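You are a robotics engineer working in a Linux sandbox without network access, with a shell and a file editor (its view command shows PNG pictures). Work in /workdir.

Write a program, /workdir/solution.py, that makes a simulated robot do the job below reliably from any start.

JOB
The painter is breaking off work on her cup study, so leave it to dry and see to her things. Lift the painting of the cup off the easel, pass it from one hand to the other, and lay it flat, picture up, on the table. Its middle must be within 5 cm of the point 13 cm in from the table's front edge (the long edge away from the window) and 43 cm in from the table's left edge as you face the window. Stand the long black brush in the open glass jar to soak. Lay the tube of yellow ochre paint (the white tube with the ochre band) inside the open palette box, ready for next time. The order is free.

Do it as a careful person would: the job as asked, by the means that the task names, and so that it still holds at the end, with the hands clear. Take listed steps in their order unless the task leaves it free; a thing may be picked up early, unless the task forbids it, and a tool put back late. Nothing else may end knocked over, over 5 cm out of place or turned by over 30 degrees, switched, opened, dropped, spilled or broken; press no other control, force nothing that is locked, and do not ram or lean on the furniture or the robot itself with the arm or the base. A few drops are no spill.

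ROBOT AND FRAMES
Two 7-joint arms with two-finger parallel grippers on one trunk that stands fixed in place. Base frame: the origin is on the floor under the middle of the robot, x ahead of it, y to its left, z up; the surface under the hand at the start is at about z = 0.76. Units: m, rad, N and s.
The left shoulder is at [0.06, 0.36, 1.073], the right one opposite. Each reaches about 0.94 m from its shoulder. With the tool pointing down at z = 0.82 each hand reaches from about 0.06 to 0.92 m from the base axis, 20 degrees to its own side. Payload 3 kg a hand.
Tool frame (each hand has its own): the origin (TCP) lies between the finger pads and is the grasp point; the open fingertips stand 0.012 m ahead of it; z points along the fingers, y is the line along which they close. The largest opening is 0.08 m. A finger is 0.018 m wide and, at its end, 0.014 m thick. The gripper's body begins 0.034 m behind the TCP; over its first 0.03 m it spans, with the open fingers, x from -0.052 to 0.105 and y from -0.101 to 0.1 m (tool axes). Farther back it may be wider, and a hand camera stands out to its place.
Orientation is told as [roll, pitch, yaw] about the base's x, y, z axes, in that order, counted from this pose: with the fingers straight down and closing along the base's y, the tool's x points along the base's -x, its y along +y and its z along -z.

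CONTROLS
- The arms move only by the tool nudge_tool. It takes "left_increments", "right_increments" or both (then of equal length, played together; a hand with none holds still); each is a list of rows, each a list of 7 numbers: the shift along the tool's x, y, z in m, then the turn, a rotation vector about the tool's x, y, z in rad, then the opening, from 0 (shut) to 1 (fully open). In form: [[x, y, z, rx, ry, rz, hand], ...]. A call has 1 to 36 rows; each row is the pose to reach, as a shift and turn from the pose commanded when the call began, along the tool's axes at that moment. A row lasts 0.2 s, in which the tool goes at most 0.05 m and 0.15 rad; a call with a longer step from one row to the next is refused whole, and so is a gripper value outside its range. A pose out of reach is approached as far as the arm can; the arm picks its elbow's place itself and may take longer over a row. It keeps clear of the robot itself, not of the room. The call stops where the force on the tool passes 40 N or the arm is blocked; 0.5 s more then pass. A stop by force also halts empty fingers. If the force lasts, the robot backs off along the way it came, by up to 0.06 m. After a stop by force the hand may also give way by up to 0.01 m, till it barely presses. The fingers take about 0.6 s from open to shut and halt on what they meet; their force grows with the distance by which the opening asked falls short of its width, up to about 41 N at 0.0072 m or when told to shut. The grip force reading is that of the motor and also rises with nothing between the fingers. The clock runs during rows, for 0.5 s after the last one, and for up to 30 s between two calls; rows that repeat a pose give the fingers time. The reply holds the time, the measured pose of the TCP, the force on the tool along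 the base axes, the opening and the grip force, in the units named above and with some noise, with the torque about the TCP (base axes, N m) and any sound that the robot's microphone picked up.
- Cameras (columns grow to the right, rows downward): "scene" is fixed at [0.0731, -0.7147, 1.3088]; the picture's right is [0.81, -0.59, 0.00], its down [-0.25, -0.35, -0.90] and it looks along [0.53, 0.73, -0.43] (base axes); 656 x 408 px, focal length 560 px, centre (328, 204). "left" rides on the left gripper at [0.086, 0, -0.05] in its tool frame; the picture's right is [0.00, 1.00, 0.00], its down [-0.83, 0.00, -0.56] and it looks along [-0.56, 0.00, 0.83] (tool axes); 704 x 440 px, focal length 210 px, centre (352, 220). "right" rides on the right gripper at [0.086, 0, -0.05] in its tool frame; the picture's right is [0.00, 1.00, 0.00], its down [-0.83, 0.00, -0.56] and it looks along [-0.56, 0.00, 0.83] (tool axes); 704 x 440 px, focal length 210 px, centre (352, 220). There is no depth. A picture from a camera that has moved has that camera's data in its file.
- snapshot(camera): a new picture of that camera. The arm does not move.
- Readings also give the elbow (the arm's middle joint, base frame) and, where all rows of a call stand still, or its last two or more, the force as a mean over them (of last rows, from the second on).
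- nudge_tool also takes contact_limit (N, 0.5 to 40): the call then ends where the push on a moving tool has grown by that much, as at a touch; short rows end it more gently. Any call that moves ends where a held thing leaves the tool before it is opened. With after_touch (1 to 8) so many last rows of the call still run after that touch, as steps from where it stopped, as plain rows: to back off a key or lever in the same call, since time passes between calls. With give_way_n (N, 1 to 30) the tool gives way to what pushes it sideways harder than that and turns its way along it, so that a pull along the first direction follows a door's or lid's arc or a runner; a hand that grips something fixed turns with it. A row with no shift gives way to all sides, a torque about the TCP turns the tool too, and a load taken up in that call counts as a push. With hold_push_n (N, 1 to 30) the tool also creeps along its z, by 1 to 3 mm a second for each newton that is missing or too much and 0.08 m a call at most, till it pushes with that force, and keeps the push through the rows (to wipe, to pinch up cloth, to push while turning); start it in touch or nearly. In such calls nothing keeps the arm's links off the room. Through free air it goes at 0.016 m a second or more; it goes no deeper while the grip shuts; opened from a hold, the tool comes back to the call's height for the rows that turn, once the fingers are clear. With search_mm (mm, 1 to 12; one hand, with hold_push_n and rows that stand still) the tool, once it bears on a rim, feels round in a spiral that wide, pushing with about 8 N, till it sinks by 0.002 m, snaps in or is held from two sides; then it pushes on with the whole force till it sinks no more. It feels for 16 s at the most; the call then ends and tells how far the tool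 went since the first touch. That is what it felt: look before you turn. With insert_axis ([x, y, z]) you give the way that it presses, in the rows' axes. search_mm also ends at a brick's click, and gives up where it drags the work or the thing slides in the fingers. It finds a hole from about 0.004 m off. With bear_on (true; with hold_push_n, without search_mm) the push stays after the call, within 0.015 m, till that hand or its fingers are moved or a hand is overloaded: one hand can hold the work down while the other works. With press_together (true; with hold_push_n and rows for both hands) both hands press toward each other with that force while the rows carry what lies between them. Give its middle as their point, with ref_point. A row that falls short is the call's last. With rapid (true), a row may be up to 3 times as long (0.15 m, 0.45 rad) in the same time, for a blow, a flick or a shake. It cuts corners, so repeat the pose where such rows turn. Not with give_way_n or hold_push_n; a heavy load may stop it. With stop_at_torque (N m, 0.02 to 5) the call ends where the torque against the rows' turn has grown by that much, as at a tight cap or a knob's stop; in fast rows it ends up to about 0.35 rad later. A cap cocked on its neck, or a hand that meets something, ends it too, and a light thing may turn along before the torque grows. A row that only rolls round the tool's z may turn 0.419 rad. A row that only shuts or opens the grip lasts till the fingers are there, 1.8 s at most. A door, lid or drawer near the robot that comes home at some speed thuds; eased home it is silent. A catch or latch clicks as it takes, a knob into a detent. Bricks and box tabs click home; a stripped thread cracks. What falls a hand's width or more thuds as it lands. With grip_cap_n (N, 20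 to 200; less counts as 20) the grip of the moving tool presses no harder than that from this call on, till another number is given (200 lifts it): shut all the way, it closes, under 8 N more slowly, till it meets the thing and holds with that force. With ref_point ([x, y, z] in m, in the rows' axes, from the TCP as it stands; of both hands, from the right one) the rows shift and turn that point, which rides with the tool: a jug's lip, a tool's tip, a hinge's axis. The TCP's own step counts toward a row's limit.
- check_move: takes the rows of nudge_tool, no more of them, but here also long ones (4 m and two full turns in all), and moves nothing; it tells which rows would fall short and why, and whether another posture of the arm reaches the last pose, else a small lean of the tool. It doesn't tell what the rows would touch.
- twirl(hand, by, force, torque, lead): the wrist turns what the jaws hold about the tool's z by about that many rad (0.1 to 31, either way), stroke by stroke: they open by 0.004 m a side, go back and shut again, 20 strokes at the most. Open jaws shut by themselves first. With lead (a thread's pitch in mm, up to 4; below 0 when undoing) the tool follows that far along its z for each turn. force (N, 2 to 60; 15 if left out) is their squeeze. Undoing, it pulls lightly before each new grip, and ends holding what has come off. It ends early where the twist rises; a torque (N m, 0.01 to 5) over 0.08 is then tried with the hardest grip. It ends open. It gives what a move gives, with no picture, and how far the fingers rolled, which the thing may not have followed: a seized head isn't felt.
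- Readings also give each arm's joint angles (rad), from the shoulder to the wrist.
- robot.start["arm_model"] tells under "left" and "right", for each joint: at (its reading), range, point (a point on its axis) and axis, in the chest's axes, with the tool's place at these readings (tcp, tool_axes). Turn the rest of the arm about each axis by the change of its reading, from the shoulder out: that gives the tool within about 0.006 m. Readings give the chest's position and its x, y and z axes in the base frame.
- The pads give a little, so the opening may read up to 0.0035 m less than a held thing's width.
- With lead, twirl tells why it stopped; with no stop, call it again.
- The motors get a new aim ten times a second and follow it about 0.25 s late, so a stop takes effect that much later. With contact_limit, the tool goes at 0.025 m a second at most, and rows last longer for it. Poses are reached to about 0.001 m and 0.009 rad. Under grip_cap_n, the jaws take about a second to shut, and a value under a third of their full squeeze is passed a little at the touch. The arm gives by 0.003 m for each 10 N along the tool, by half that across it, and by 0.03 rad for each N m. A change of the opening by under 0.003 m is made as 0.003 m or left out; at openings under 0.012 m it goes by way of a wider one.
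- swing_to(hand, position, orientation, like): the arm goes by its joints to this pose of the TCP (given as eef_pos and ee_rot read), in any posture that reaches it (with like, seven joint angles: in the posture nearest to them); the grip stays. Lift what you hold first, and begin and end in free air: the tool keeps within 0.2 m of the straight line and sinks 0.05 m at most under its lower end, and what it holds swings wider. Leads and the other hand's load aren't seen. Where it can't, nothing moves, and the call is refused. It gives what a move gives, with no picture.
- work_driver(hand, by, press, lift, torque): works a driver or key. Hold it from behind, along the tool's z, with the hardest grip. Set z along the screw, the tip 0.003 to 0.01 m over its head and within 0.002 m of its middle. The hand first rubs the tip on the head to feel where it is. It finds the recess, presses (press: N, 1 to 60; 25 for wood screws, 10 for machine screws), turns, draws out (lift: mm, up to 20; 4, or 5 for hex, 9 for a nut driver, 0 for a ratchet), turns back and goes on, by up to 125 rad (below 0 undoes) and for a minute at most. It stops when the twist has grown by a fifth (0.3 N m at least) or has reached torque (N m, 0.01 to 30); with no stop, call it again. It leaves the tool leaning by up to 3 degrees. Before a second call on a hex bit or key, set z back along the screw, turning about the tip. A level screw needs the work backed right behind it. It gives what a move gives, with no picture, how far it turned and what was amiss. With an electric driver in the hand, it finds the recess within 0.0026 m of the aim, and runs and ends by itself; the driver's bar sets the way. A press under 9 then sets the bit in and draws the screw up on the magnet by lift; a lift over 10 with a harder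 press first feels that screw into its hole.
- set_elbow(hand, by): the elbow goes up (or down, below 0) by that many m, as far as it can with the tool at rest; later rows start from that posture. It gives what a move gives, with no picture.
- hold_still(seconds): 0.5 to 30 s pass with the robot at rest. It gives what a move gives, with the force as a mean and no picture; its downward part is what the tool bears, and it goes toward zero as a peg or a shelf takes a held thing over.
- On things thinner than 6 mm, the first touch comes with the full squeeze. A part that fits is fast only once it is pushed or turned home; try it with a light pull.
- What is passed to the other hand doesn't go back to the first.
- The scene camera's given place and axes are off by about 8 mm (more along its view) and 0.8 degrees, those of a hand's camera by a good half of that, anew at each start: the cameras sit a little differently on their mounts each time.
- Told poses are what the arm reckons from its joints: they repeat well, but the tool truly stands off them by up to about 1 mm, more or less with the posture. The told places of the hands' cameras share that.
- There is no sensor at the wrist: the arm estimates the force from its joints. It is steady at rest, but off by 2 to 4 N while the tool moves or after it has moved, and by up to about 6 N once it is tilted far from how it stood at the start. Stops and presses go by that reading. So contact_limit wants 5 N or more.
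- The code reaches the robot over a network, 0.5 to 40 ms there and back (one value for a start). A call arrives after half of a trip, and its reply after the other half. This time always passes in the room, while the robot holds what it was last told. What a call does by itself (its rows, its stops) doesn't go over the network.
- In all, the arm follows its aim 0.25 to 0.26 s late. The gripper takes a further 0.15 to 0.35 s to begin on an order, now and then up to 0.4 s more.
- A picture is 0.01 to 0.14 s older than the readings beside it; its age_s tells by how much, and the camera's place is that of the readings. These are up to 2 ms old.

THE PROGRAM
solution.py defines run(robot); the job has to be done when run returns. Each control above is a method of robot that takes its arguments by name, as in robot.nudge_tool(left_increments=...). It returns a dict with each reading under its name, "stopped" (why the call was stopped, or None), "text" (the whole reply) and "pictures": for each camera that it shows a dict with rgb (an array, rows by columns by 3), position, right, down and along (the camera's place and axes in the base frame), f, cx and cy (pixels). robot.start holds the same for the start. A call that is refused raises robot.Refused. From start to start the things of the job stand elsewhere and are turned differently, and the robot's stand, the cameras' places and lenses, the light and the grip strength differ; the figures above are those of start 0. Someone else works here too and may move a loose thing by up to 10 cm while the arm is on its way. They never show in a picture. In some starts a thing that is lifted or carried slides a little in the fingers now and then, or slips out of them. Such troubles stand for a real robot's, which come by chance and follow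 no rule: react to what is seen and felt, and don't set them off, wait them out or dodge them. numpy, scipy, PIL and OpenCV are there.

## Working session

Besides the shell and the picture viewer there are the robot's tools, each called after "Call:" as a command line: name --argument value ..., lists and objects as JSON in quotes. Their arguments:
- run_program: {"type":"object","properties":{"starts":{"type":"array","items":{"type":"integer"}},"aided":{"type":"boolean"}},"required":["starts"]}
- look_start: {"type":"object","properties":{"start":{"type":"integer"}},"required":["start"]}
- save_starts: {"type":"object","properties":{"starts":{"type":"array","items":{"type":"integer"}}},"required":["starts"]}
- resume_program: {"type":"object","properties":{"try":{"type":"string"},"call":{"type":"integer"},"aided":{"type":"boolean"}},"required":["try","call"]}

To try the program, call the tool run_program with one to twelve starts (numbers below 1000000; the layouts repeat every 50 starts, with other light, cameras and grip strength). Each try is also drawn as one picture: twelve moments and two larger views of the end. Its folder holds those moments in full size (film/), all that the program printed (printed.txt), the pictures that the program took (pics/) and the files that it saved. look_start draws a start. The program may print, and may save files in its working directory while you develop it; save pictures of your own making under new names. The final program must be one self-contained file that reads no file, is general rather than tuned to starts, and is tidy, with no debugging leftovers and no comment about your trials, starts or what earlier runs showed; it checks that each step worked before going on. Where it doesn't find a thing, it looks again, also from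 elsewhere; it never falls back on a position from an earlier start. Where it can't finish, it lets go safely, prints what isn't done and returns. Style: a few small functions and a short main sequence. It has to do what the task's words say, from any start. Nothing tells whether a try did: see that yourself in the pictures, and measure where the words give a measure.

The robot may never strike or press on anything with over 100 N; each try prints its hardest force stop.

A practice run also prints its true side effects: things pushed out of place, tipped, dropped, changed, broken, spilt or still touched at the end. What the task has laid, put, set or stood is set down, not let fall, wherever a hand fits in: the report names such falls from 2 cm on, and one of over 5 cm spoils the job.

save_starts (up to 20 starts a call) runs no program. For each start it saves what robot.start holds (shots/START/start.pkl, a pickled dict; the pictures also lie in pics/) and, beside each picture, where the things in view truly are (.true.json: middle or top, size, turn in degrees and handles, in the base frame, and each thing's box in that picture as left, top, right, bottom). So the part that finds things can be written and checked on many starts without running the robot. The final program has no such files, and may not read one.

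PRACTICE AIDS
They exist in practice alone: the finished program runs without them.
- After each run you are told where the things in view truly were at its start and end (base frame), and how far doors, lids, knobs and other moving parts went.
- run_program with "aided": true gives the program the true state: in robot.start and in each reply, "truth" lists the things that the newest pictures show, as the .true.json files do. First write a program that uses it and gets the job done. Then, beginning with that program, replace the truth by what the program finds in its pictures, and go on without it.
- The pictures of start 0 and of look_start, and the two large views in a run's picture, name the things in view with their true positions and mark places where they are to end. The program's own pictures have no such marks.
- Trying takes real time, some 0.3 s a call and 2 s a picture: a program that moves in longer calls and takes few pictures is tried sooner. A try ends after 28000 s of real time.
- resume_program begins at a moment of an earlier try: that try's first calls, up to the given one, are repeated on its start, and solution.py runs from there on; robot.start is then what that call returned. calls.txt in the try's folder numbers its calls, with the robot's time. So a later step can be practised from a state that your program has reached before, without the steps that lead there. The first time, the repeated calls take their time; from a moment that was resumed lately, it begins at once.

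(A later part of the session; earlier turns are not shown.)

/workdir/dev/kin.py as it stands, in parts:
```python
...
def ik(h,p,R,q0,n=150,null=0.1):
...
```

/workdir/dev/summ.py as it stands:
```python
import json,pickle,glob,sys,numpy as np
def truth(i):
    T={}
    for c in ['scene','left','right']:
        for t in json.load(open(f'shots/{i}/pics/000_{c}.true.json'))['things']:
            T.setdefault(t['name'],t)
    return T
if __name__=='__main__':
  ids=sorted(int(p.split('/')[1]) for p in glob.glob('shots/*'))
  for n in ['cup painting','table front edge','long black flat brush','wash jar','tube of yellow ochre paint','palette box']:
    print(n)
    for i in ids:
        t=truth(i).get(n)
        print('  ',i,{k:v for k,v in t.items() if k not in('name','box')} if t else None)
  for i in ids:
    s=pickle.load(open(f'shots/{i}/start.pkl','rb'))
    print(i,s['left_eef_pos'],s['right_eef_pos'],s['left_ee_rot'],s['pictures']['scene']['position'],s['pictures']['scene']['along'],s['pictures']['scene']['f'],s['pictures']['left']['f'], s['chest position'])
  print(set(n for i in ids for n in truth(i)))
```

```bash
cd /workdir; cat > dev/motion.py <<'E'
import itertools
import warnings

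import cv2
import numpy as np
from scipy.spatial.transform import Rotation as Rot

warnings.filterwarnings("ignore", message="Gimbal lock")

X, Y, Z = np.eye(3)
DOWN = np.diag([-1.0, 1.0, -1.0])
TABLE = 0.76
SHOULDER = {"left": np.array([0.06, 0.36, 1.073]), "right": np.array([0.06, -0.36, 1.073])}
CAMERA = np.array([0.086, 0.0, -0.05])


class Trouble(Exception):
    pass


def unit(v):
    return np.asarray(v, float) / np.linalg.norm(v)


def level(v):
    return unit([v[0], v[1], 0.0])


def turn(axis, degrees):
    return Rot.from_rotvec(unit(axis) * np.radians(degrees)).as_matrix()


def frame(z, y):
    """Tool axes with the fingers along z, closing as nearly as possible along y."""
    z = unit(z)
    y = unit(y - z * (y @ z))
    return np.c_[np.cross(y, z), y, z]


def stretch(hand, p, R):
    w = p - 0.207 * R[:, 2] - SHOULDER[hand]
    along = w @ R[:, 2]
    return np.hypot(along, np.sqrt(w @ w - along ** 2) - 0.088)


def between(p0, R0, p1, R1, step, long_way=False):
    D = R0.T @ R1
    roll = np.arctan2(D[1, 0] - D[0, 1], D[0, 0] + D[1, 1])
    lean = Rot.from_matrix(D @ Rot.from_rotvec(-roll * Z).as_matrix()).as_rotvec()
    if long_way:
        roll -= 2 * np.pi * np.sign(roll)
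    n = int(np.ceil(max(np.linalg.norm(p1 - p0) / step, np.hypot(roll, np.linalg.norm(lean)) / min(0.12, 5 * step), 1)))
    return [(p0 + (p1 - p0) * s, R0 @ (Rot.from_rotvec(lean * s) * Rot.from_rotvec(roll * s * Z)).as_matrix())
            for s in np.arange(1, n + 1) / n]


LOG = open('log.txt', 'w')
def log(*a):
    print(*a, file=LOG, flush=True)


class Arm:
    def __init__(self, robot, name):
        self.robot, self.name = robot, name
        self.grip = 1.0
        self.read(robot.start)
        self.home = self.q

    def read(self, reply):
        self.p = np.array(reply[self.name + "_eef_pos"])
        self.R = Rot.from_euler("xyz", reply[self.name + "_ee_rot"]).as_matrix() @ DOWN
        self.q = np.array(reply[self.name + "_joint angles"])
        self.opening = reply[self.name + "_opening"]
        self.force = np.array(reply[self.name + "_contact_force"])
        self.reply = reply
        if reply["stopped"]:
            log("STOP", self.name, reply["stopped"])
        for line in reply['text'].split('\n'):
            if 'sound' in line or 'short' in line: log('  !', line)
        return reply["stopped"]

    def rows(self, poses):
        rows = [[*self.R.T @ (p - self.p), *Rot.from_matrix(self.R.T @ R).as_rotvec(), self.grip] for p, R in poses]
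        return {self.name + "_increments": np.round(rows, 5).tolist()}

    def play(self, poses, **options):
        for k in range(0, len(poses), 24):
            if self.read(self.robot.nudge_tool(**self.rows(poses[k:k + 24]), **options)):
                return False
        return True

    def reaches(self, poses):
        thinned = poses[::-(len(poses) // 36 + 1)][::-1]
        text = self.robot.check_move(**self.rows(thinned))["text"]
        if "would fall short" in text: log('  check', text)
        return "would fall short" not in text

    def move(self, p=None, R=None, step=0.035, **options):
        p, R = self.p if p is None else np.asarray(p, float), self.R if R is None else R
        return self.play(between(self.p, self.R, p, R, step), **options)

    def travel(self, p, R, step=0.04):
        p = np.asarray(p, float)
        for long_way in (False, True):
            poses = between(self.p, self.R, p, R, step, long_way)
            if self.reaches(poses):
                return self.play(poses)
        log('no path', self.name, p)
        raise Trouble('no path')

    def swing(self, p, R, like=None):
        extra = {} if like is None else {"like": list(map(float, like))}
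        self.read(self.robot.swing_to(hand=self.name, position=list(map(float, p)),
                                      orientation=Rot.from_matrix(R @ DOWN).as_euler("xyz").tolist(), **extra))

    def jaws(self, opening, **options):
        self.grip = min(opening / 0.08, 1.0)
        self.play([(self.p, self.R)] * 3, **options)

    def look(self):
        self.read(self.robot.hold_still(seconds=0.5))
        return self.robot.snapshot(camera=self.name)["pictures"][self.name]

    def log(self, tag, thing=None):
        t={t['name']:t for t in self.reply.get('truth',[])}.get(thing)
        s=''
        if t: s='| %s yaw %s tilt %s z %s tool %s'%(t['centre'],t['yaw'],t['tilt'],t['foot_top_z'],(self.R.T@(t['centre']-self.p)).round(4))
        log(tag, self.name[0], 't', self.reply['time_s'], self.p.round(4), 'o', self.opening, 'F', self.force, 'q', self.q.round(2), s)
E
cat > dev/a1.py <<'E'

np.set_printoptions(precision=4, suppress=True, linewidth=170)
PARK={'left':np.array([0.42,0.42,1.08]),'right':np.array([0.42,-0.36,1.08])}
def park(a):
    a.move(np.r_[a.p[:2],max(a.p[2],1.0)])
    a.travel(PARK[a.name],DOWN)
def view(eye,target,off=15):
    d=unit(np.asarray(target)-eye); y=np.cross(Z,level(d)); R=frame(turn(y,off)@d,y)
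    return eye-R@CAMERA,R
def painting(robot,L,Rt,T):
    N='cup painting'
    e=T['table front edge']['top']; goal=np.array([e[0],e[1]+0.4,TABLE])
    t=T[N]; c=np.array(t['centre']); yaw=np.radians(t['yaw']); tl=np.radians(t['tilt'])
    a=np.array([np.cos(yaw),np.sin(yaw),0]); u=np.cross(Z,a)*np.cos(tl)+Z*np.sin(tl); n=np.cross(a,u)
    P=np.c_[a,u,n]
    G=frame(a,n); g=c-a*0.098+u*0.055+n*0.001
    pre=g-a*0.06
    L.travel(pre+Z*0.13,G); L.jaws(0.044)
    L.move(pre,G)
    L.move(g,G,step=0.015)
    L.jaws(0); L.log('shut',N)
    held_p,held_R=L.R.T@(c-L.p),L.R.T@P
    L.move(L.p+u*0.025+n*0.01,step=0.008)
    L.move(L.p+Z*0.06-X*0.05,step=0.02); L.log('lift2',N)
    a=unit([1,-1,0]); u=np.cross(Z,a); H=np.c_[a,u,Z]; hc=np.array([0.50,0.08,0.98])
    R=H@held_R.T
    L.travel(hc-R@held_p,R,step=0.025); L.log('hand',N)
    G2=frame(u,Z)
    Rt.travel(hc-u*0.17+Z*0.15,turn(a,-40)@G2); Rt.log('view'); Rt.look(); L.read(Rt.reply)
    t={t['name']:t for t in Rt.reply['truth']}[N]; hc=np.array(t['centre']); yaw=np.radians(t['yaw']); a=np.array([np.cos(yaw),np.sin(yaw),0]); u=np.cross(Z,a); G2=frame(u,Z)
    g2=hc-u*0.068
    Rt.move(g2-u*0.07,G2); Rt.jaws(0.05); Rt.log('pre',N)
    Rt.move(g2,G2,step=0.015)
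    Rt.jaws(0); Rt.log('shut',N); L.read(Rt.reply); L.log('other')
    L.jaws(0.06); L.move(L.p-L.R[:,2]*0.07); L.log('back',N)
    L.travel(*view(np.array([goal[0]+0.02,goal[1]+0.25,1.08]),goal+Z*0.05)); L.log('away',N); L.look()
    d0=turn(Z,-15)@Y; side=np.cross(d0,Z)
    far=goal+d0*0.09; th=30
    d=turn(side,-th)@d0
    G3=frame(d,Z); p3=far+Z*0.002-d*0.158
    Rt.travel(p3+Z*0.06,frame(d0,Z),step=0.025); Rt.log('over',N); L.look()
    Rt.move(p3+Z*0.012,G3,step=0.015)
    Rt.move(p3,G3,step=0.005); Rt.log('touch',N); L.look()
    for w in (0.02,0.04,0.06,0.08):
        Rt.jaws(w); Rt.log('open',N)
    robot.snapshot(camera='scene')
    G4=frame(turn(side,-50)@d0,Z)
    h1=0.002+0.014*np.cos(np.radians(50))+0.014*np.sin(np.radians(50))
    E1=far-d0*0.179+Z*h1
    Rt.move(E1-G4@np.array([0,-0.04,-0.002]),G4,step=0.008); Rt.log('low',N); robot.snapshot(camera='scene')
    for k in range(3):
        Rt.move(Rt.p-d0*0.01,step=0.003); Rt.log('out',N)
    Rt.move(Rt.p-d0*0.03+Z*0.15); L.look(); L.log('end',N); log('goal',goal)
def pick_brush(A,c,d,s):
    N='long black flat brush'
    g=c+d*(0.1525-s); R=frame(-Z,np.cross(d,Z)); 
    if R[:,0]@d>0: R=R@turn(Z,180)
    A.travel([g[0],g[1],0.92],R); A.jaws(0.035); A.look(); A.log('hover',N)
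    A.move([g[0],g[1],0.79],R)
    A.move([g[0],g[1],0.7725],R,step=0.005,contact_limit=8); A.log('down',N)
    A.jaws(0); A.log('shut',N); A.look()
    A.move(A.p+Z*0.03,step=0.01); A.log('up',N)
def brush(robot,L,Rt,T):
    N='long black flat brush'
    t=T[N]; c=np.array(t['centre']); yaw=np.radians(t['yaw']); d=np.array([np.cos(yaw),np.sin(yaw),0])
    S=0.215
    if stretch('left',c+d*(0.1525-S),DOWN)>0.69:
        pick_brush(Rt,c,d,0.145)
        c=np.array([T['table front edge']['top'][0]-0.02,c[1]+0.2,0.764]); d=Y*np.sign(d[1]); R=frame(-Z,np.cross(d,Z))
        if R[:,0]@d>0: R=R@turn(Z,180)
        Rt.travel([c[0],c[1],0.80],R,step=0.025); Rt.move([c[0],c[1],0.7735],R,step=0.008); Rt.log('put',N); Rt.jaws(0.035)
        park(Rt)
    pick_brush(L,c,d,S)
    L.move(L.p+Z*0.2,step=0.025); L.log('high',N)
    jar=np.array(T['wash jar']['top']); e=X
    def pose(tip,lean):
        up=turn(np.cross(Z,e),lean)@Z; y=np.cross(e,Z)
        return tip+up*S,np.c_[up,y,np.cross(up,y)]
    L.travel([0.5,0.3,1.08],DOWN@turn(Z,180),step=0.03); L.log('mid',N)
    L.travel(*pose(jar+Z*0.115,12),step=0.025); L.log('above',N); L.look()
    Rt.travel(*view(jar+[-0.08,-0.27,0.24],jar+Z*0.12)); Rt.look(); Rt.log('watch')
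    L.move(*pose(jar+Z*0.08,12),step=0.008,contact_limit=8); L.log('in',N)
    L.move(*pose(jar+Z*0.012-e*0.018,16),step=0.008,contact_limit=8); L.log('in',N); Rt.look()
    L.move(*pose(jar+Z*0.003-e*0.022,26),step=0.008,contact_limit=8); L.log('in',N); Rt.look(); robot.snapshot(camera='scene')
    L.jaws(0.03); L.log('open',N); Rt.look()
    L.move(L.p-L.R[:,2]*0.06,step=0.015); L.log('back',N)
    L.move(L.p-e*0.05+Z*0.12); Rt.look(); Rt.log('end',N); log('jar',jar)
def run(robot):
    L,Rt=Arm(robot,'left'),Arm(robot,'right')
    T={t['name']:t for t in robot.start['truth']}
    park(Rt); park(L)
    painting(robot,L,Rt,T)
    park(Rt); park(L)
    brush(robot,L,Rt,T)
E
cat dev/motion.py dev/a1.py > solution.py
```

```text
(no output)
```

Call:
run_program --starts '[1]' --aided true

```text
start 1: the program crashed; ended at 39 s after 29 calls; force stops 0; side effects: none; picture: runs/008_start1/film.png
truly, at the start (base frame, m): cup painting middle [0.818, 0.072, 0.86], turned -74.0 degrees; table front edge top [0.43, -0.2, 0.76], turned -90.0 degrees; long black flat brush middle [0.429, -0.355, 0.764], turned -127.0 degrees; wash jar top [0.576, 0.442, 0.764], turned -33.0 degrees; tube of yellow ochre paint middle [0.9, -0.327, 0.767], turned -90.0 degrees; palette top [0.694, -0.263, 0.764], turned -91.0 degrees; eraser middle [0.585, 0.25, 0.766], turned -80.0 degrees; black paint rag middle [0.692, 0.057, 0.766], its own corners [[0.597, 0.184, 0.761], [0.63, -0.051, 0.762], [0.795, -0.055, 0.761], [0.755, 0.145, 0.77]], 71% lying open; palette box middle [0.694, -0.263, 0.777], turned -91.0 degrees; blob of yellow paint middle [0.763, -0.386, 0.773], slid to -0.0 (shut 0.0, open 0.002); blob of yellow ochre paint middle [0.756, -0.325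, 0.773], slid to -0.0 (shut 0.0, open 0.002); remote number seven key middle [0.62, -0.058, 0.78], slid to -0.0 (shut 0.0, open 0.001); red round brush middle [0.723, -0.504, 0.763], turned -2.0 degrees; remote number zero key middle [0.605, -0.071, 0.78], slid to -0.0 (shut 0.0, open 0.001); table easel middle [0.824, 0.075, 0.842], turned -74.0 degrees; remote number eight key middle [0.62, -0.071, 0.78], slid to -0.0 (shut 0.0, open 0.001)
truly, at the end (base frame, m): cup painting middle [0.475, 0.118, 0.762], turned -34.0 degrees; table front edge top [0.43, -0.2, 0.76], turned -90.0 degrees; long black flat brush middle [0.429, -0.355, 0.764], turned -127.0 degrees; wash jar top [0.576, 0.442, 0.764], turned -33.0 degrees; tube of yellow ochre paint middle [0.9, -0.327, 0.767], turned -90.0 degrees; palette top [0.694, -0.263, 0.764], turned -91.0 degrees; eraser middle [0.585, 0.25, 0.766], turned -80.0 degrees; brush wash jar middle [0.576, 0.442, 0.806], turned -33.0 degrees; television remote middle [0.669, -0.071, 0.77], turned -90.0 degrees; varnish spray button middle [0.585, 0.585, 0.917], slid to -0.0 (shut 0.0, open 0.003); black paint rag middle [0.693, 0.058, 0.766], its own corners [[0.604, 0.191, 0.761], [0.63, -0.051, 0.762], [0.795, -0.055, 0.761], [0.757, 0.146, 0.772]], 72% lying open; can of picture varnish middle [0.585, 0.585, 0.834], turned -90.0 degrees; blob of brown paint middle [0.709, -0.127, 0.773], slid to -0.0 (shut 0.0, open 0.002); blank canvas panel middle [0.725, 0.44, 0.762], turned -88.0 degrees
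truly, parts that move: blob of yellow paint slides from 0 (shut) to 2 (open) mm: -0 at the start, -0 to -0 on the way, -0 at the end; blob of yellow ochre paint slides from 0 (shut) to 2 (open) mm: -0 at the start, -0 to -0 on the way, -0 at the end; remote number seven key slides from 0 (shut) to 1 (open) mm: -0 at the start, -0 to -0 on the way, -0 at the end; remote number zero key slides from 0 (shut) to 1 (open) mm: -0 at the start, -0 to -0 on the way, -0 at the end; remote number eight key slides from 0 (shut) to 1 (open) mm: -0 at the start, -0 to -0 on the way, -0 at the end; remote pause key slides from 0 (shut) to 1 (open) mm: -0 at the start, -0 to -0 on the way, -0 at the end; varnish spray button slides from 0 (shut) to 3 (open) mm: -0 at the start, -0 to -0 on the way, -0 at the end; blob of brown paint slides from 0 (shut) to 2 (open) mm: -0 at the start, -0 to -0 on the way, -0 at the end
Traceback (most recent call last):
  File "solution.py", line 220, in run
    painting(robot,L,Rt,T)
    ~~~~~~~~^^^^^^^^^^^^^^
  File "solution.py", line 164, in painting
    L.travel(*view(np.array([goal[0]+0.02,goal[1]+0.25,1.08]),goal+Z*0.05)); L.log('away',N); L.look()
    ~~~~~~~~^^^^^^^^^^^^^^^^^^^^^^^^^^^^^^^^^^^^^^^^^^^^^^^^^^^^^^^^^^^^^^^
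  File "solution.py", line 109, in travel
    raise Trouble('no path')
<run_path>.Trouble: no path
```

```bash
cd /workdir; for d in $(ls -d runs/* | tail -1); do echo $d; cat $d/log.txt; done
```

```text
runs/008_start1
shut l t 17.4 [0.8228 0.1753 0.9041] o 0.0038 F [-1.   4.4 -1.8] q [ 0.05  1.01 -0.06  1.33  1.82  1.4   1.46] | [0.817, 0.072, 0.86] yaw -74.0 tilt 52 z [0.788, 0.933] tool [-0.0557 -0.0002  0.0977]
lift2 l t 20.2 [0.7802 0.1775 0.9896] o 0.0038 F [-1.8  2.4 -2.9] q [ 0.07  0.71 -0.08  1.63  1.8   1.4   1.46] | [0.774, 0.074, 0.945] yaw -74.0 tilt 52 z [0.873, 1.018] tool [-0.0562 -0.0002  0.0979]
hand l t 23.3 [0.4695 0.1884 0.9808] o 0.0038 F [-2.4  1.4 -2. ] q [ 0.08 -0.13  0.07  2.92  2.48  1.29  1.8 ] | [0.499, 0.08, 0.981] yaw -45.0 tilt 0 z [0.977, 0.984] tool [-0.0556 -0.      0.0976]
view r t 25.8 [ 0.3801 -0.04    1.1302] o 0.0799 F [-1.8  0.8 -1.2] q [ 0.46 -0.62  0.49  2.77  1.06  0.12  0.79] 
  ! right hand out of reach, approached as far as the arm can: row 5 (row 5: joint 5 at its end (1 is at the shoulder); short by 0.028 m and 0.122 rad)
pre r t 31.0 [ 0.3937 -0.0248  1.0322] o 0.0499 F [-0.6  1.4 -0.1] q [-0.39 -1.37  1.52  2.81  2.86  0.82 -0.01] | [0.499, 0.081, 0.98] yaw -45.0 tilt 0 z [0.977, 0.983] tool [ 0.0004 -0.0151  0.1574]
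  ! right hand out of reach, approached as far as the arm can: row 1 (row 1: joint 5 at its end (1 is at the shoulder); short by 0.013 m and 0.035 rad)
shut r t 33.4 [ 0.3941 -0.0246  1.0318] o 0.0 F [-0.4  1.9 -0.5] q [-0.39 -1.46  1.56  2.81  2.86  0.84  0.08] | [0.499, 0.081, 0.98] yaw -45.0 tilt 0 z [0.977, 0.983] tool [ 0.0005 -0.0148  0.1569]
other l t 33.4 [0.4697 0.1889 0.9806] o 0.0038 F [-3.   3.5 -2.7] q [ 0.08 -0.13  0.07  2.91  2.48  1.29  1.8 ] 
back l t 38.9 [0.4207 0.2374 0.9813] o 0.0602 F [-2.2  2.2 -1.8] q [ 1.2  -1.22 -1.57  2.93  2.16  0.39  1.1 ] | [0.475, 0.118, 0.762] yaw -34.0 tilt 0 z [0.76, 0.764] tool [-0.0459 -0.2194  0.1227]
  check left hand would fall short: row 9, 10, 11, 12, 13, 14 (row 9: joint 5, 6 at its end (1 is at the shoulder); short by 0.01 m and 0.105 rad; another posture of the arm reaches the last pose)
  check left hand would fall short: row 14, 15, 16, 17, 18, 19, 20, 21, 22, 23 (row 14: joint 5, 7 at its end (1 is at the shoulder); short by 0.002 m and 1.902 rad; another posture of the arm reaches the last pose)
no path left [0.4421 0.3509 1.076 ]
```

```bash
cd /workdir; cat > dev/scan.py <<'E'
import sys; sys.path.insert(0,'dev')
from kin import *
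np.set_printoptions(precision=2,suppress=True,linewidth=150)
X,Y,Z=np.eye(3)
def turn(a,d): return Rot.from_rotvec(np.array(a)/np.linalg.norm(a)*np.radians(d)).as_matrix()
for hc in ([.45,0.0,.96],[.45,0.06,.96],[.52,0.06,.96],[.52,0.12,.96],[.58,.1,.96]):
  for yaw,inc in [(-74,0),(-74,12),(-60,0),(-50,0)]:
    a=turn(Z,yaw)@X; u=turn(a,inc)@np.cross(Z,a); n=np.cross(a,u); hc=np.array(hc)
    qL,e=ik('left',hc-a*.098+u*.055,frame(a,n),[.05,.4,-.05,2,1.8,1.4,1.5])
    qR,e2=ik('right',hc+a*.098,frame(-a,n),[.5,.3,0,2.2,1.7,1.4,-1.2])
    qB,e3=ik('right',hc-u*.068,frame(u,n),[.5,.3,0,2.2,1.7,1.4,-1.2])
    print(hc,yaw,inc,'L',qL,'%.3f'%e,'R',qR,'%.3f'%e2,'B',qB)
E
python3 dev/scan.py
```

```text
[0.45 0.   0.96] -74 0 L [0.12 0.14 0.06 2.64 2.   1.41 1.89] 0.000 R [ 0.28  0.36 -0.16  2.3   1.47  1.69 -1.1 ] 0.000 B [ 0.83 -0.03  0.11  2.99  2.86  1.44 -1.65]
[0.45 0.   0.96] -74 12 L [0.13 0.1  0.05 2.66 2.   1.4  1.71] 0.000 R [ 0.28  0.36 -0.16  2.3   1.47  1.69 -1.31] 0.000 B [-0.48  1.17  1.09  2.81  2.86  2.08 -2.65]
[0.45 0.   0.96] -60 0 L [0.19 0.01 0.09 2.83 2.35 1.35 1.78] 0.000 R [ 0.28  0.52 -0.15  2.04  1.29  1.83 -1.03] 0.000 B [ 0.91 -0.06 -0.04  2.97  2.86  1.35 -1.64]
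[0.45 0.   0.96] -50 0 L [ 0.28 -0.06  0.13  2.93  2.66  1.33  1.71] 0.000 R [ 0.29  0.63 -0.13  1.84  1.19  1.94 -0.99] 0.000 B [ 0.8  -0.06 -0.03  2.93  2.86  1.3  -1.59]
[0.45 0.06 0.96] -74 0 L [ 0.04  0.13 -0.04  2.67  1.84  1.48  1.91] 0.000 R [ 0.35  0.38 -0.1   2.27  1.57  1.61 -1.08] 0.000 B [-0.53  1.61  1.24  2.71  2.86  1.92 -3.03]
[0.45 0.06 0.96] -74 12 L [ 0.04  0.09 -0.04  2.68  1.83  1.47  1.72] 0.000 R [ 0.35  0.38 -0.1   2.27  1.57  1.61 -1.28] 0.000 B [-0.34  1.31  1.12  2.66  2.86  2.09 -2.75]
[0.45 0.06 0.96] -60 0 L [ 0.09 -0.01 -0.02  2.86  2.15  1.41  1.81] 0.000 R [ 0.34  0.54 -0.1   2.    1.38  1.76 -0.99] 0.000 B [ 0.51  0.06  0.45  2.84  2.86  1.37 -1.68]
[0.45 0.06 0.96] -50 0 L [ 0.17 -0.11  0.01  2.98  2.43  1.37  1.74] 0.000 R [ 0.35  0.66 -0.09  1.79  1.27  1.88 -0.94] 0.000 B [ 0.58  0.04  0.3   2.81  2.86  1.29 -1.63]
[0.52 0.06 0.96] -74 0 L [ 0.03  0.26 -0.02  2.45  1.83  1.46  1.98] 0.000 R [ 0.32  0.52 -0.1   2.03  1.56  1.64 -0.98] 0.000 B [-0.63  1.65  1.28  2.59  2.86  1.7  -3.05]
[0.52 0.06 0.96] -74 12 L [ 0.04  0.23 -0.03  2.47  1.83  1.46  1.79] 0.000 R [ 0.32  0.52 -0.1   2.03  1.56  1.64 -1.19] 0.000 B [-0.43  1.29  1.14  2.55  2.86  1.89 -2.71]
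[0.52 0.06 0.96] -60 0 L [0.06 0.13 0.   2.66 2.13 1.38 1.87] 0.000 R [ 0.31  0.69 -0.1   1.74  1.39  1.81 -0.89] 0.000 B [ 0.14  0.2   0.68  2.67  2.86  1.3  -1.77]
[0.52 0.06 0.96] -50 0 L [0.11 0.04 0.03 2.78 2.39 1.33 1.78] 0.000 R [ 0.31  0.84 -0.1   1.48  1.3   1.95 -0.82] 0.000 B [ 0.31  0.16  0.44  2.63  2.86  1.21 -1.65]
[0.52 0.12 0.96] -74 0 L [-0.04  0.27 -0.11  2.44  1.71  1.54  2.  ] 0.000 R [ 0.38  0.55 -0.05  1.98  1.63  1.56 -0.96] 0.000 B [-0.44  1.72  1.32  2.43  2.86  1.74 -3.09]
[0.52 0.12 0.96] -74 12 L [-0.04  0.24 -0.11  2.46  1.7   1.54  1.81] 0.000 R [ 0.38  0.55 -0.05  1.98  1.64  1.56 -1.17] 0.000 B [-0.28  1.4   1.17  2.39  2.86  1.88 -2.79]
[0.52 0.12 0.96] -60 0 L [-0.02  0.13 -0.09  2.66  1.96  1.44  1.9 ] 0.000 R [ 0.37  0.73 -0.06  1.67  1.45  1.74 -0.84] 0.000 B [-0.58  1.46  1.31  2.49  2.86  1.39 -2.89]
[0.52 0.12 0.96] -50 0 L [ 0.02  0.04 -0.07  2.8   2.19  1.39  1.82] 0.000 R [ 0.37  0.89 -0.07  1.4   1.36  1.88 -0.76] 0.000 B [ 0.06  0.32  0.76  2.51  2.86  1.19 -1.82]
[0.58 0.1  0.96] -74 0 L [-0.02  0.38 -0.07  2.26  1.76  1.5   2.06] 0.000 R [ 0.33  0.67 -0.08  1.78  1.6   1.61 -0.88] 0.000 B [-0.54  1.73  1.34  2.36  2.86  1.56 -3.1 ]
[0.58 0.1  0.96] -74 12 L [-0.01  0.35 -0.07  2.27  1.76  1.49  1.87] 0.000 R [ 0.33  0.67 -0.08  1.78  1.6   1.61 -1.08] 0.000 B [-0.38  1.36  1.17  2.32  2.86  1.73 -2.73]
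[0.58 0.1  0.96] -60 0 L [-0.    0.24 -0.04  2.48  2.02  1.39  1.95] 0.000 R [ 0.32  0.88 -0.08  1.42  1.44  1.81 -0.75] 0.000 B [-0.44  0.81  1.18  2.41  2.86  1.26 -2.32]
[0.58 0.1  0.96] -50 0 L [ 0.03  0.16 -0.01  2.61  2.25  1.33  1.86] 0.000 R [ 0.31  1.08 -0.08  1.06  1.39  1.96 -0.62] 0.000 B [ 0.11  0.36  0.6   2.39  2.86  1.11 -1.76]
```

```bash
cd /workdir
python3 - <<'E'
s=open('dev/a1.py').read()
s=s.replace('''def view(eye,target,off=15):
    d=unit(np.asarray(target)-eye); y=np.cross(Z,level(d)); R=frame(turn(y,off)@d,y)
''','''def view(eye,target,side):
    d=unit(np.asarray(target)-eye); y=unit(np.cross(d,side)); R=frame(turn(y,15)@d,y)
''')
a=s.index("    a=unit([1,-1,0])"); b=s.index("    for w in (0.02")
s=s[:a]+'''    a=turn(Z,-68)@X; u=np.cross(Z,a); H=np.c_[a,u,Z]; hc=np.array([0.46,0.08,0.97])
    R=H@held_R.T
    L.travel(hc-R@held_p,R,step=0.025); L.log('hand',N)
    Rt.travel(*view(hc+a*0.13-u*0.06+Z*0.2,hc,-u)); Rt.log('view'); Rt.look(); L.read(Rt.reply)
    t={t['name']:t for t in Rt.reply['truth']}[N]; hc=np.array(t['centre']); yaw=np.radians(t['yaw']); a=np.array([np.cos(yaw),np.sin(yaw),0]); u=np.cross(Z,a); G2=frame(-a,Z)
    g2=hc+a*0.098
    Rt.travel(g2+a*0.09+Z*0.1,G2);Rt.move(g2+a*0.06,G2); Rt.log('pre',N)
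    Rt.move(g2,G2,step=0.015)
    Rt.jaws(0); Rt.log('shut',N); L.read(Rt.reply); L.log('other')
    L.jaws(0.06); L.move(L.p-L.R[:,2]*0.07); L.log('back',N)
    L.move(L.p+Z*0.12+Y*0.05)
    L.travel(*view(goal+[0.02,0.12,0.40],goal,-Y)); L.log('away',N); L.look()
    d0=Y; side=np.cross(d0,Z)
    far=goal+d0*0.12; th=24
    d=turn(side,-th)@d0
    G3=frame(d,Z); p3=far+Z*0.002-d*0.218
    Rt.travel(p3+Z*0.045,frame(d0,Z),step=0.025); Rt.log('over',N); L.look()
    Rt.move(p3+Z*0.012,G3,step=0.015)
    Rt.move(p3,G3,step=0.005); Rt.log('touch',N); L.look()
'''+s[b:]
s=s.replace('far-d0*0.179','far-d0*0.239').replace('jar+Z*0.12))','jar+Z*0.12,-Y-Z))')
open('dev/a1.py','w').write(s)
E
cat dev/motion.py dev/a1.py > solution.py
```

```text
(no output)
```

Call:
run_program --starts '[1]' --aided true

```text
start 1: the program ran to its end; ended at 145 s after 115 calls; force stops 0; side effects: none; picture: runs/009_start1/film.png
truly, at the start (base frame, m): cup painting middle [0.818, 0.072, 0.86], turned -74.0 degrees; table front edge top [0.43, -0.2, 0.76], turned -90.0 degrees; long black flat brush middle [0.429, -0.355, 0.764], turned -127.0 degrees; wash jar top [0.576, 0.442, 0.764], turned -33.0 degrees; tube of yellow ochre paint middle [0.9, -0.327, 0.767], turned -90.0 degrees; palette top [0.694, -0.263, 0.764], turned -91.0 degrees; eraser middle [0.585, 0.25, 0.766], turned -80.0 degrees; black paint rag middle [0.692, 0.057, 0.766], its own corners [[0.597, 0.184, 0.761], [0.63, -0.051, 0.762], [0.795, -0.055, 0.761], [0.755, 0.145, 0.77]], 71% lying open; palette box middle [0.694, -0.263, 0.777], turned -91.0 degrees; blob of yellow paint middle [0.763, -0.386, 0.773], slid to -0.0 (shut 0.0, open 0.002); blob of yellow ochre paint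 middle [0.756, -0.325, 0.773], slid to -0.0 (shut 0.0, open 0.002); remote number seven key middle [0.62, -0.058, 0.78], slid to -0.0 (shut 0.0, open 0.001); red round brush middle [0.723, -0.504, 0.763], turned -2.0 degrees; remote number zero key middle [0.605, -0.071, 0.78], slid to -0.0 (shut 0.0, open 0.001); table easel middle [0.824, 0.075, 0.842], turned -74.0 degrees; remote number eight key middle [0.62, -0.071, 0.78], slid to -0.0 (shut 0.0, open 0.001)
truly, at the end (base frame, m): cup painting middle [0.43, 0.127, 0.762], turned -90.0 degrees; long black flat brush middle [0.62, 0.445, 0.897], turned -176.0 degrees; wash jar top [0.576, 0.442, 0.764], turned -33.0 degrees; tube of yellow ochre paint middle [0.9, -0.327, 0.767], turned -90.0 degrees; palette top [0.694, -0.263, 0.764], turned -91.0 degrees; varnish spray button middle [0.585, 0.585, 0.917], slid to -0.0 (shut 0.0, open 0.003); eraser middle [0.585, 0.25, 0.766], turned -80.0 degrees; brush wash jar middle [0.576, 0.442, 0.806], turned -33.0 degrees; can of picture varnish middle [0.585, 0.585, 0.834], turned -90.0 degrees; black paint rag middle [0.692, 0.057, 0.766], its own corners [[0.597, 0.184, 0.761], [0.63, -0.051, 0.762], [0.795, -0.055, 0.761], [0.755, 0.145, 0.77]], 71% lying open; blank canvas panel middle [0.725, 0.44, 0.762], turned -88.0 degrees; table easel middle [0.824, 0.075, 0.842], turned -74.0 degrees; remote number seven key middle [0.62, -0.058, 0.78], slid to -0.0 (shut 0.0, open 0.001); remote number four key middle [0.635, -0.058, 0.78], slid to -0.0 (shut 0.0, open 0.001); remote number one key middle [0.65, -0.058, 0.78], slid to -0.0 (shut 0.0, open 0.001); remote number eight key middle [0.62, -0.071, 0.78], slid to -0.0 (shut 0.0, open 0.001)
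truly, parts that move: blob of yellow paint slides from 0 (shut) to 2 (open) mm: -0 at the start, -0 to -0 on the way, -0 at the end; blob of yellow ochre paint slides from 0 (shut) to 2 (open) mm: -0 at the start, -0 to -0 on the way, -0 at the end; remote number seven key slides from 0 (shut) to 1 (open) mm: -0 at the start, -0 to -0 on the way, -0 at the end; remote number zero key slides from 0 (shut) to 1 (open) mm: -0 at the start, -0 to -0 on the way, -0 at the end; remote number eight key slides from 0 (shut) to 1 (open) mm: -0 at the start, -0 to -0 on the way, -0 at the end; remote pause key slides from 0 (shut) to 1 (open) mm: -0 at the start, -0 to -0 on the way, -0 at the end; varnish spray button slides from 0 (shut) to 3 (open) mm: -0 at the start, -0 to -0 on the way, -0 at the end; remote number four key slides from 0 (shut) to 1 (open) mm: -0 at the start, -0 to -0 on the way, -0 at the end
```

```bash
cd /workdir; for d in $(ls -d runs/* | tail -1); do echo $d; cat $d/log.txt; done
```

```text
runs/009_start1
shut l t 17.3 [0.8229 0.1752 0.9028] o 0.0038 F [-0.7  3.9 -1.3] q [ 0.05  1.01 -0.06  1.32  1.82  1.4   1.45] | [0.818, 0.072, 0.86] yaw -74.0 tilt 52 z [0.788, 0.932] tool [-0.0545 -0.0003  0.0977]
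lift2 l t 20.1 [0.7801 0.1767 0.9889] o 0.0038 F [-1.1  3.6 -3.9] q [ 0.07  0.72 -0.09  1.62  1.81  1.41  1.45] | [0.775, 0.074, 0.945] yaw -74.0 tilt 52 z [0.873, 1.018] tool [-0.0551 -0.001   0.0973]
hand l t 23.1 [0.4733 0.1901 0.9707] o 0.0038 F [-1.2  2.8 -2.3] q [-0.01  0.04 -0.03  2.74  1.9   1.45  1.91] | [0.459, 0.079, 0.97] yaw -68.0 tilt 0 z [0.967, 0.973] tool [-0.0552 -0.0007  0.0975]
view r t 26.4 [ 0.5226 -0.0059  1.1273] o 0.0799 F [-0.2 -0.1 -1.7] q [ 0.31  0.04  0.18  1.94  0.62  1.18 -0.14] 
pre r t 31.7 [ 0.5189 -0.0672  0.9693] o 0.0799 F [-1.7  0.9 -1.5] q [ 0.08  0.47  0.09  2.09  1.37  1.66 -0.99] | [0.46, 0.08, 0.97] yaw -68.0 tilt 0 z [0.967, 0.973] tool [0.0001 0.0002 0.1585]
shut r t 34.9 [ 0.4966 -0.0119  0.9702] o 0.0038 F [ 0.1 -0.3 -2.2] q [ 0.15  0.46  0.15  2.11  1.44  1.57 -0.99] | [0.46, 0.08, 0.97] yaw -68.0 tilt 0 z [0.968, 0.972] tool [-0.0014  0.0002  0.0989]
other l t 34.9 [0.4736 0.1901 0.9704] o 0.0038 F [-1.1  3.5 -2.8] q [-0.01  0.05 -0.03  2.74  1.9   1.45  1.91] 
back l t 37.5 [0.447  0.255  0.9708] o 0.0598 F [ 0.1  2.8 -2.3] q [-0.12  0.01 -0.14  2.79  1.69  1.53  1.91] | [0.46, 0.079, 0.969] yaw -68.0 tilt 1 z [0.966, 0.972] tool [-0.0547 -0.0014  0.1678]
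  ! left hand out of reach, approached as far as the arm can: row 3 (row 3: joint 7 at its end (1 is at the shoulder); short by 0.035 m and 0.017 rad)
away l t 43.2 [0.4457 0.3669 1.0721] o 0.0598 F [ 0.6  0.6 -1.6] q [ 0.13 -0.43 -0.36  2.51  0.42  1.22  1.22] | [0.46, 0.08, 0.969] yaw -68.0 tilt 1 z [0.966, 0.972] tool [ 0.1893 -0.0186  0.2387]
over r t 46.1 [0.4298 0.121  0.8952] o 0.0038 F [-1.3  0.7 -1.1] q [ 0.33  0.54  0.34  2.25  2.13  1.22 -1.35] | [0.431, 0.22, 0.895] yaw -91.0 tilt 0 z [0.892, 0.898] tool [-0.0012 -0.      0.099 ]
touch r t 49.9 [0.4298 0.1219 0.8513] o 0.0038 F [1.5 0.3 0.3] q [ 0.46  0.51  0.32  2.18  2.07  0.75 -1.21] | [0.431, 0.212, 0.811] yaw -91.0 tilt 24 z [0.76, 0.862] tool [-0.0009 -0.0004  0.0987]
open r t 52.4 [0.4295 0.1214 0.8508] o 0.0199 F [ 0.5  1.9 -0.9] q [ 0.46  0.51  0.32  2.18  2.07  0.76 -1.22] | [0.43, 0.21, 0.807] yaw -91.0 tilt 22 z [0.76, 0.853] tool [-0.0001 -0.0047  0.0987]
open r t 53.9 [0.4295 0.1214 0.8507] o 0.0401 F [ 0.4  2.  -1.1] q [ 0.46  0.51  0.32  2.18  2.07  0.76 -1.22] | [0.43, 0.208, 0.802] yaw -91.0 tilt 19 z [0.76, 0.843] tool [-0.0002 -0.01    0.0989]
open r t 55.4 [0.4296 0.1214 0.8506] o 0.06 F [ 0.5  2.1 -1. ] q [ 0.46  0.51  0.32  2.18  2.07  0.76 -1.22] | [0.43, 0.206, 0.797] yaw -91.0 tilt 17 z [0.76, 0.833] tool [-0.0001 -0.0153  0.099 ]
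open r t 56.9 [0.4296 0.1214 0.8505] o 0.0799 F [ 0.6  2.1 -1. ] q [ 0.46  0.51  0.32  2.18  2.07  0.76 -1.22] | [0.43, 0.204, 0.792] yaw -91.0 tilt 14 z [0.76, 0.823] tool [-0.0001 -0.0207  0.0991]
low r t 59.8 [0.4308 0.1132 0.8062] o 0.0799 F [ 0.   1.6 -0.9] q [ 0.62  0.57  0.3   2.08  1.67  0.29 -0.77] | [0.431, 0.19, 0.775] yaw -90.0 tilt 6 z [0.76, 0.79] tool [-0.0003  0.039   0.0731]
out r t 61.1 [0.4301 0.1028 0.8065] o 0.0799 F [-0.2  0.6 -0.6] q [ 0.61  0.56  0.3   2.11  1.69  0.3  -0.79] | [0.43, 0.18, 0.775] yaw -90.0 tilt 6 z [0.76, 0.79] tool [0.0001 0.039  0.0737]
out r t 62.5 [0.4298 0.0925 0.8057] o 0.0799 F [ 0.   1.1 -0.4] q [ 0.6   0.54  0.29  2.13  1.7   0.31 -0.82] | [0.43, 0.17, 0.775] yaw -90.0 tilt 6 z [0.76, 0.789] tool [-0.0003  0.0398  0.0732]
out r t 63.8 [0.4299 0.0826 0.8061] o 0.0799 F [ 1.1  1.5 -1.6] q [ 0.58  0.52  0.29  2.16  1.71  0.32 -0.83] | [0.43, 0.16, 0.775] yaw -90.0 tilt 6 z [0.76, 0.79] tool [-0.0002  0.0395  0.0735]
end l t 66.3 [0.4456 0.367  1.0723] o 0.0598 F [-0.5  3.3 -2.3] q [ 0.13 -0.43 -0.36  2.51  0.42  1.22  1.22] | [0.43, 0.127, 0.762] yaw -90.0 tilt 0 z [0.76, 0.764] tool [0.0391 0.0015 0.3906]
goal [0.43 0.2  0.76]
hover r t 81.4 [ 0.4246 -0.3619  0.9202] o 0.0348 F [ 0.8  0.2 -0.1] q [-0.41 -0.3   0.45  2.82  0.22  0.61  2.05] | [0.429, -0.355, 0.764] yaw -127.0 tilt 1 z [0.757, 0.77] tool [ 0.0088 -0.0006  0.1562]
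down r t 85.8 [ 0.4245 -0.3609  0.7723] o 0.0348 F [-0.3 -1.1  3.1] q [-2.24 -0.4   2.48  2.7   1.08  0.27  1.43] | [0.429, -0.355, 0.764] yaw -127.0 tilt 1 z [0.757, 0.77] tool [0.0075 0.0001 0.0083]
shut r t 87.3 [ 0.4245 -0.3609  0.7723] o 0.0077 F [ 1.1 -0.2  1. ] q [-2.24 -0.4   2.48  2.7   1.08  0.27  1.43] | [0.429, -0.355, 0.764] yaw -127.0 tilt 1 z [0.758, 0.77] tool [0.0075 0.0001 0.0083]
up r t 89.6 [ 0.4247 -0.3604  0.8021] o 0.0077 F [ 0.2 -0.6 -0.1] q [-2.06 -0.29  2.26  2.75  0.85  0.3   1.61] | [0.429, -0.355, 0.794] yaw -127.0 tilt 1 z [0.787, 0.8] tool [0.0069 0.0002 0.0081]
put r t 93.9 [ 0.4109 -0.1545  0.7743] o 0.0077 F [-0.3 -1.   0.5] q [-1.84 -0.42  2.55  2.6   0.89  0.3   1.45] | [0.411, -0.147, 0.766] yaw -90.0 tilt 1 z [0.76, 0.771] tool [0.0075 0.0001 0.0083]
hover l t 107.3 [ 0.4125 -0.0921  0.9199] o 0.0348 F [-1.6  0.2 -1. ] q [ 0.91  0.27  0.    2.13 -0.    0.74 -0.66] | [0.411, -0.147, 0.764] yaw -90.0 tilt 1 z [0.757, 0.77] tool [-0.0549 -0.0022  0.1559]
down l t 109.9 [ 0.4099 -0.0923  0.7725] o 0.0346 F [-1.1  0.7  2.4] q [ 0.93  0.59 -0.01  2.1   0.02  0.45 -0.68] | [0.411, -0.147, 0.764] yaw -90.0 tilt 1 z [0.757, 0.77] tool [-0.0547  0.001   0.0084]
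shut l t 111.4 [ 0.41   -0.0924  0.7724] o 0.0058 F [0.8 0.4 2.5] q [ 0.93  0.59 -0.01  2.1   0.02  0.45 -0.67] | [0.41, -0.147, 0.764] yaw -90.0 tilt 1 z [0.758, 0.77] tool [-0.0546 -0.0001  0.0084]
up l t 113.8 [ 0.41   -0.0925  0.8021] o 0.0058 F [-0.6 -0.5 -1.4] q [ 0.92  0.52 -0.01  2.12  0.02  0.51 -0.67] | [0.41, -0.147, 0.793] yaw -90.0 tilt 1 z [0.787, 0.799] tool [-0.0545 -0.0001  0.009 ]
high l t 115.8 [ 0.4099 -0.0924  1.002 ] o 0.0058 F [-1.1 -1.4 -0.1] q [ 0.9   0.15  0.02  2.07  0.    0.93 -0.66] | [0.41, -0.147, 0.993] yaw -90.0 tilt 1 z [0.987, 0.999] tool [-0.0546  0.      0.0089]
mid l t 119.2 [0.5001 0.3001 1.0798] o 0.0058 F [-0.6 -1.3 -1.2] q [ 0.7  -0.37 -0.52  2.38 -0.21  1.09 -2.84] | [0.445, 0.3, 1.071] yaw -180.0 tilt 1 z [1.065, 1.077] tool [-0.0551  0.0001  0.0089]
above l t 123.4 [0.6201 0.4415 1.0893] o 0.0058 F [-3.5 -1.5 -2. ] q [ 1.29 -1.4  -1.48  2.46 -2.72  0.61 -1.72] | [0.617, 0.441, 1.034] yaw -179.0 tilt 77 z [0.884, 1.184] tool [-0.0548  0.0002  0.0084]
watch r t 129.2 [0.5091 0.2639 1.0392] o 0.0346 F [0.5 0.4 0. ] q [ 0.5   0.55  0.58  1.81  0.62 -0.04 -1.22] 
in l t 131.2 [0.6206 0.4418 1.0538] o 0.0058 F [-2.6  0.2 -1.1] q [ 1.3  -1.44 -1.56  2.46 -2.83  0.62 -1.7 ] | [0.618, 0.442, 0.998] yaw 179.0 tilt 77 z [0.849, 1.148] tool [-0.0551 -0.      0.009 ]
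in l t 134.6 [0.6177 0.4429 0.9834] o 0.0058 F [-1.3 -0.5 -1.9] q [ 1.28 -1.72 -1.72  2.47 -2.86  0.68 -1.97] | [0.611, 0.443, 0.928] yaw -180.0 tilt 73 z [0.781, 1.076] tool [-0.0551 -0.0003  0.0089]
in l t 137.6 [0.6484 0.4411 0.9599] o 0.0058 F [-4.4 -1.  -1.9] q [ 1.43 -1.46 -1.71  2.35 -2.66  0.67 -1.88] | [0.629, 0.441, 0.908] yaw 180.0 tilt 59 z [0.776, 1.041] tool [-0.0552  0.0002  0.0051]
open l t 140.1 [0.6484 0.4411 0.9602] o 0.0298 F [-3.7 -1.  -2.5] q [ 1.43 -1.46 -1.71  2.35 -2.66  0.67 -1.88] | [0.62, 0.445, 0.897] yaw -176.0 tilt 61 z [0.762, 1.033] tool [-0.0693 -0.0037  0.0018]
back l t 142.6 [0.5941 0.4407 0.9865] o 0.0298 F [-2.6  0.1 -2.4] q [ 1.26 -1.41 -1.65  2.53 -2.6   0.66 -1.88] | [0.62, 0.445, 0.897] yaw -176.0 tilt 61 z [0.762, 1.033] tool [-0.0695 -0.0039  0.0621]
end r t 144.9 [0.5095 0.2642 1.039 ] o 0.0346 F [ 0.4  0.  -0.1] q [ 0.5   0.55  0.57  1.81  0.62 -0.04 -1.22] | [0.62, 0.445, 0.897] yaw -176.0 tilt 61 z [0.762, 1.033] tool [-0.0046 -0.0423  0.2515]
jar [0.576 0.442 0.764]
```

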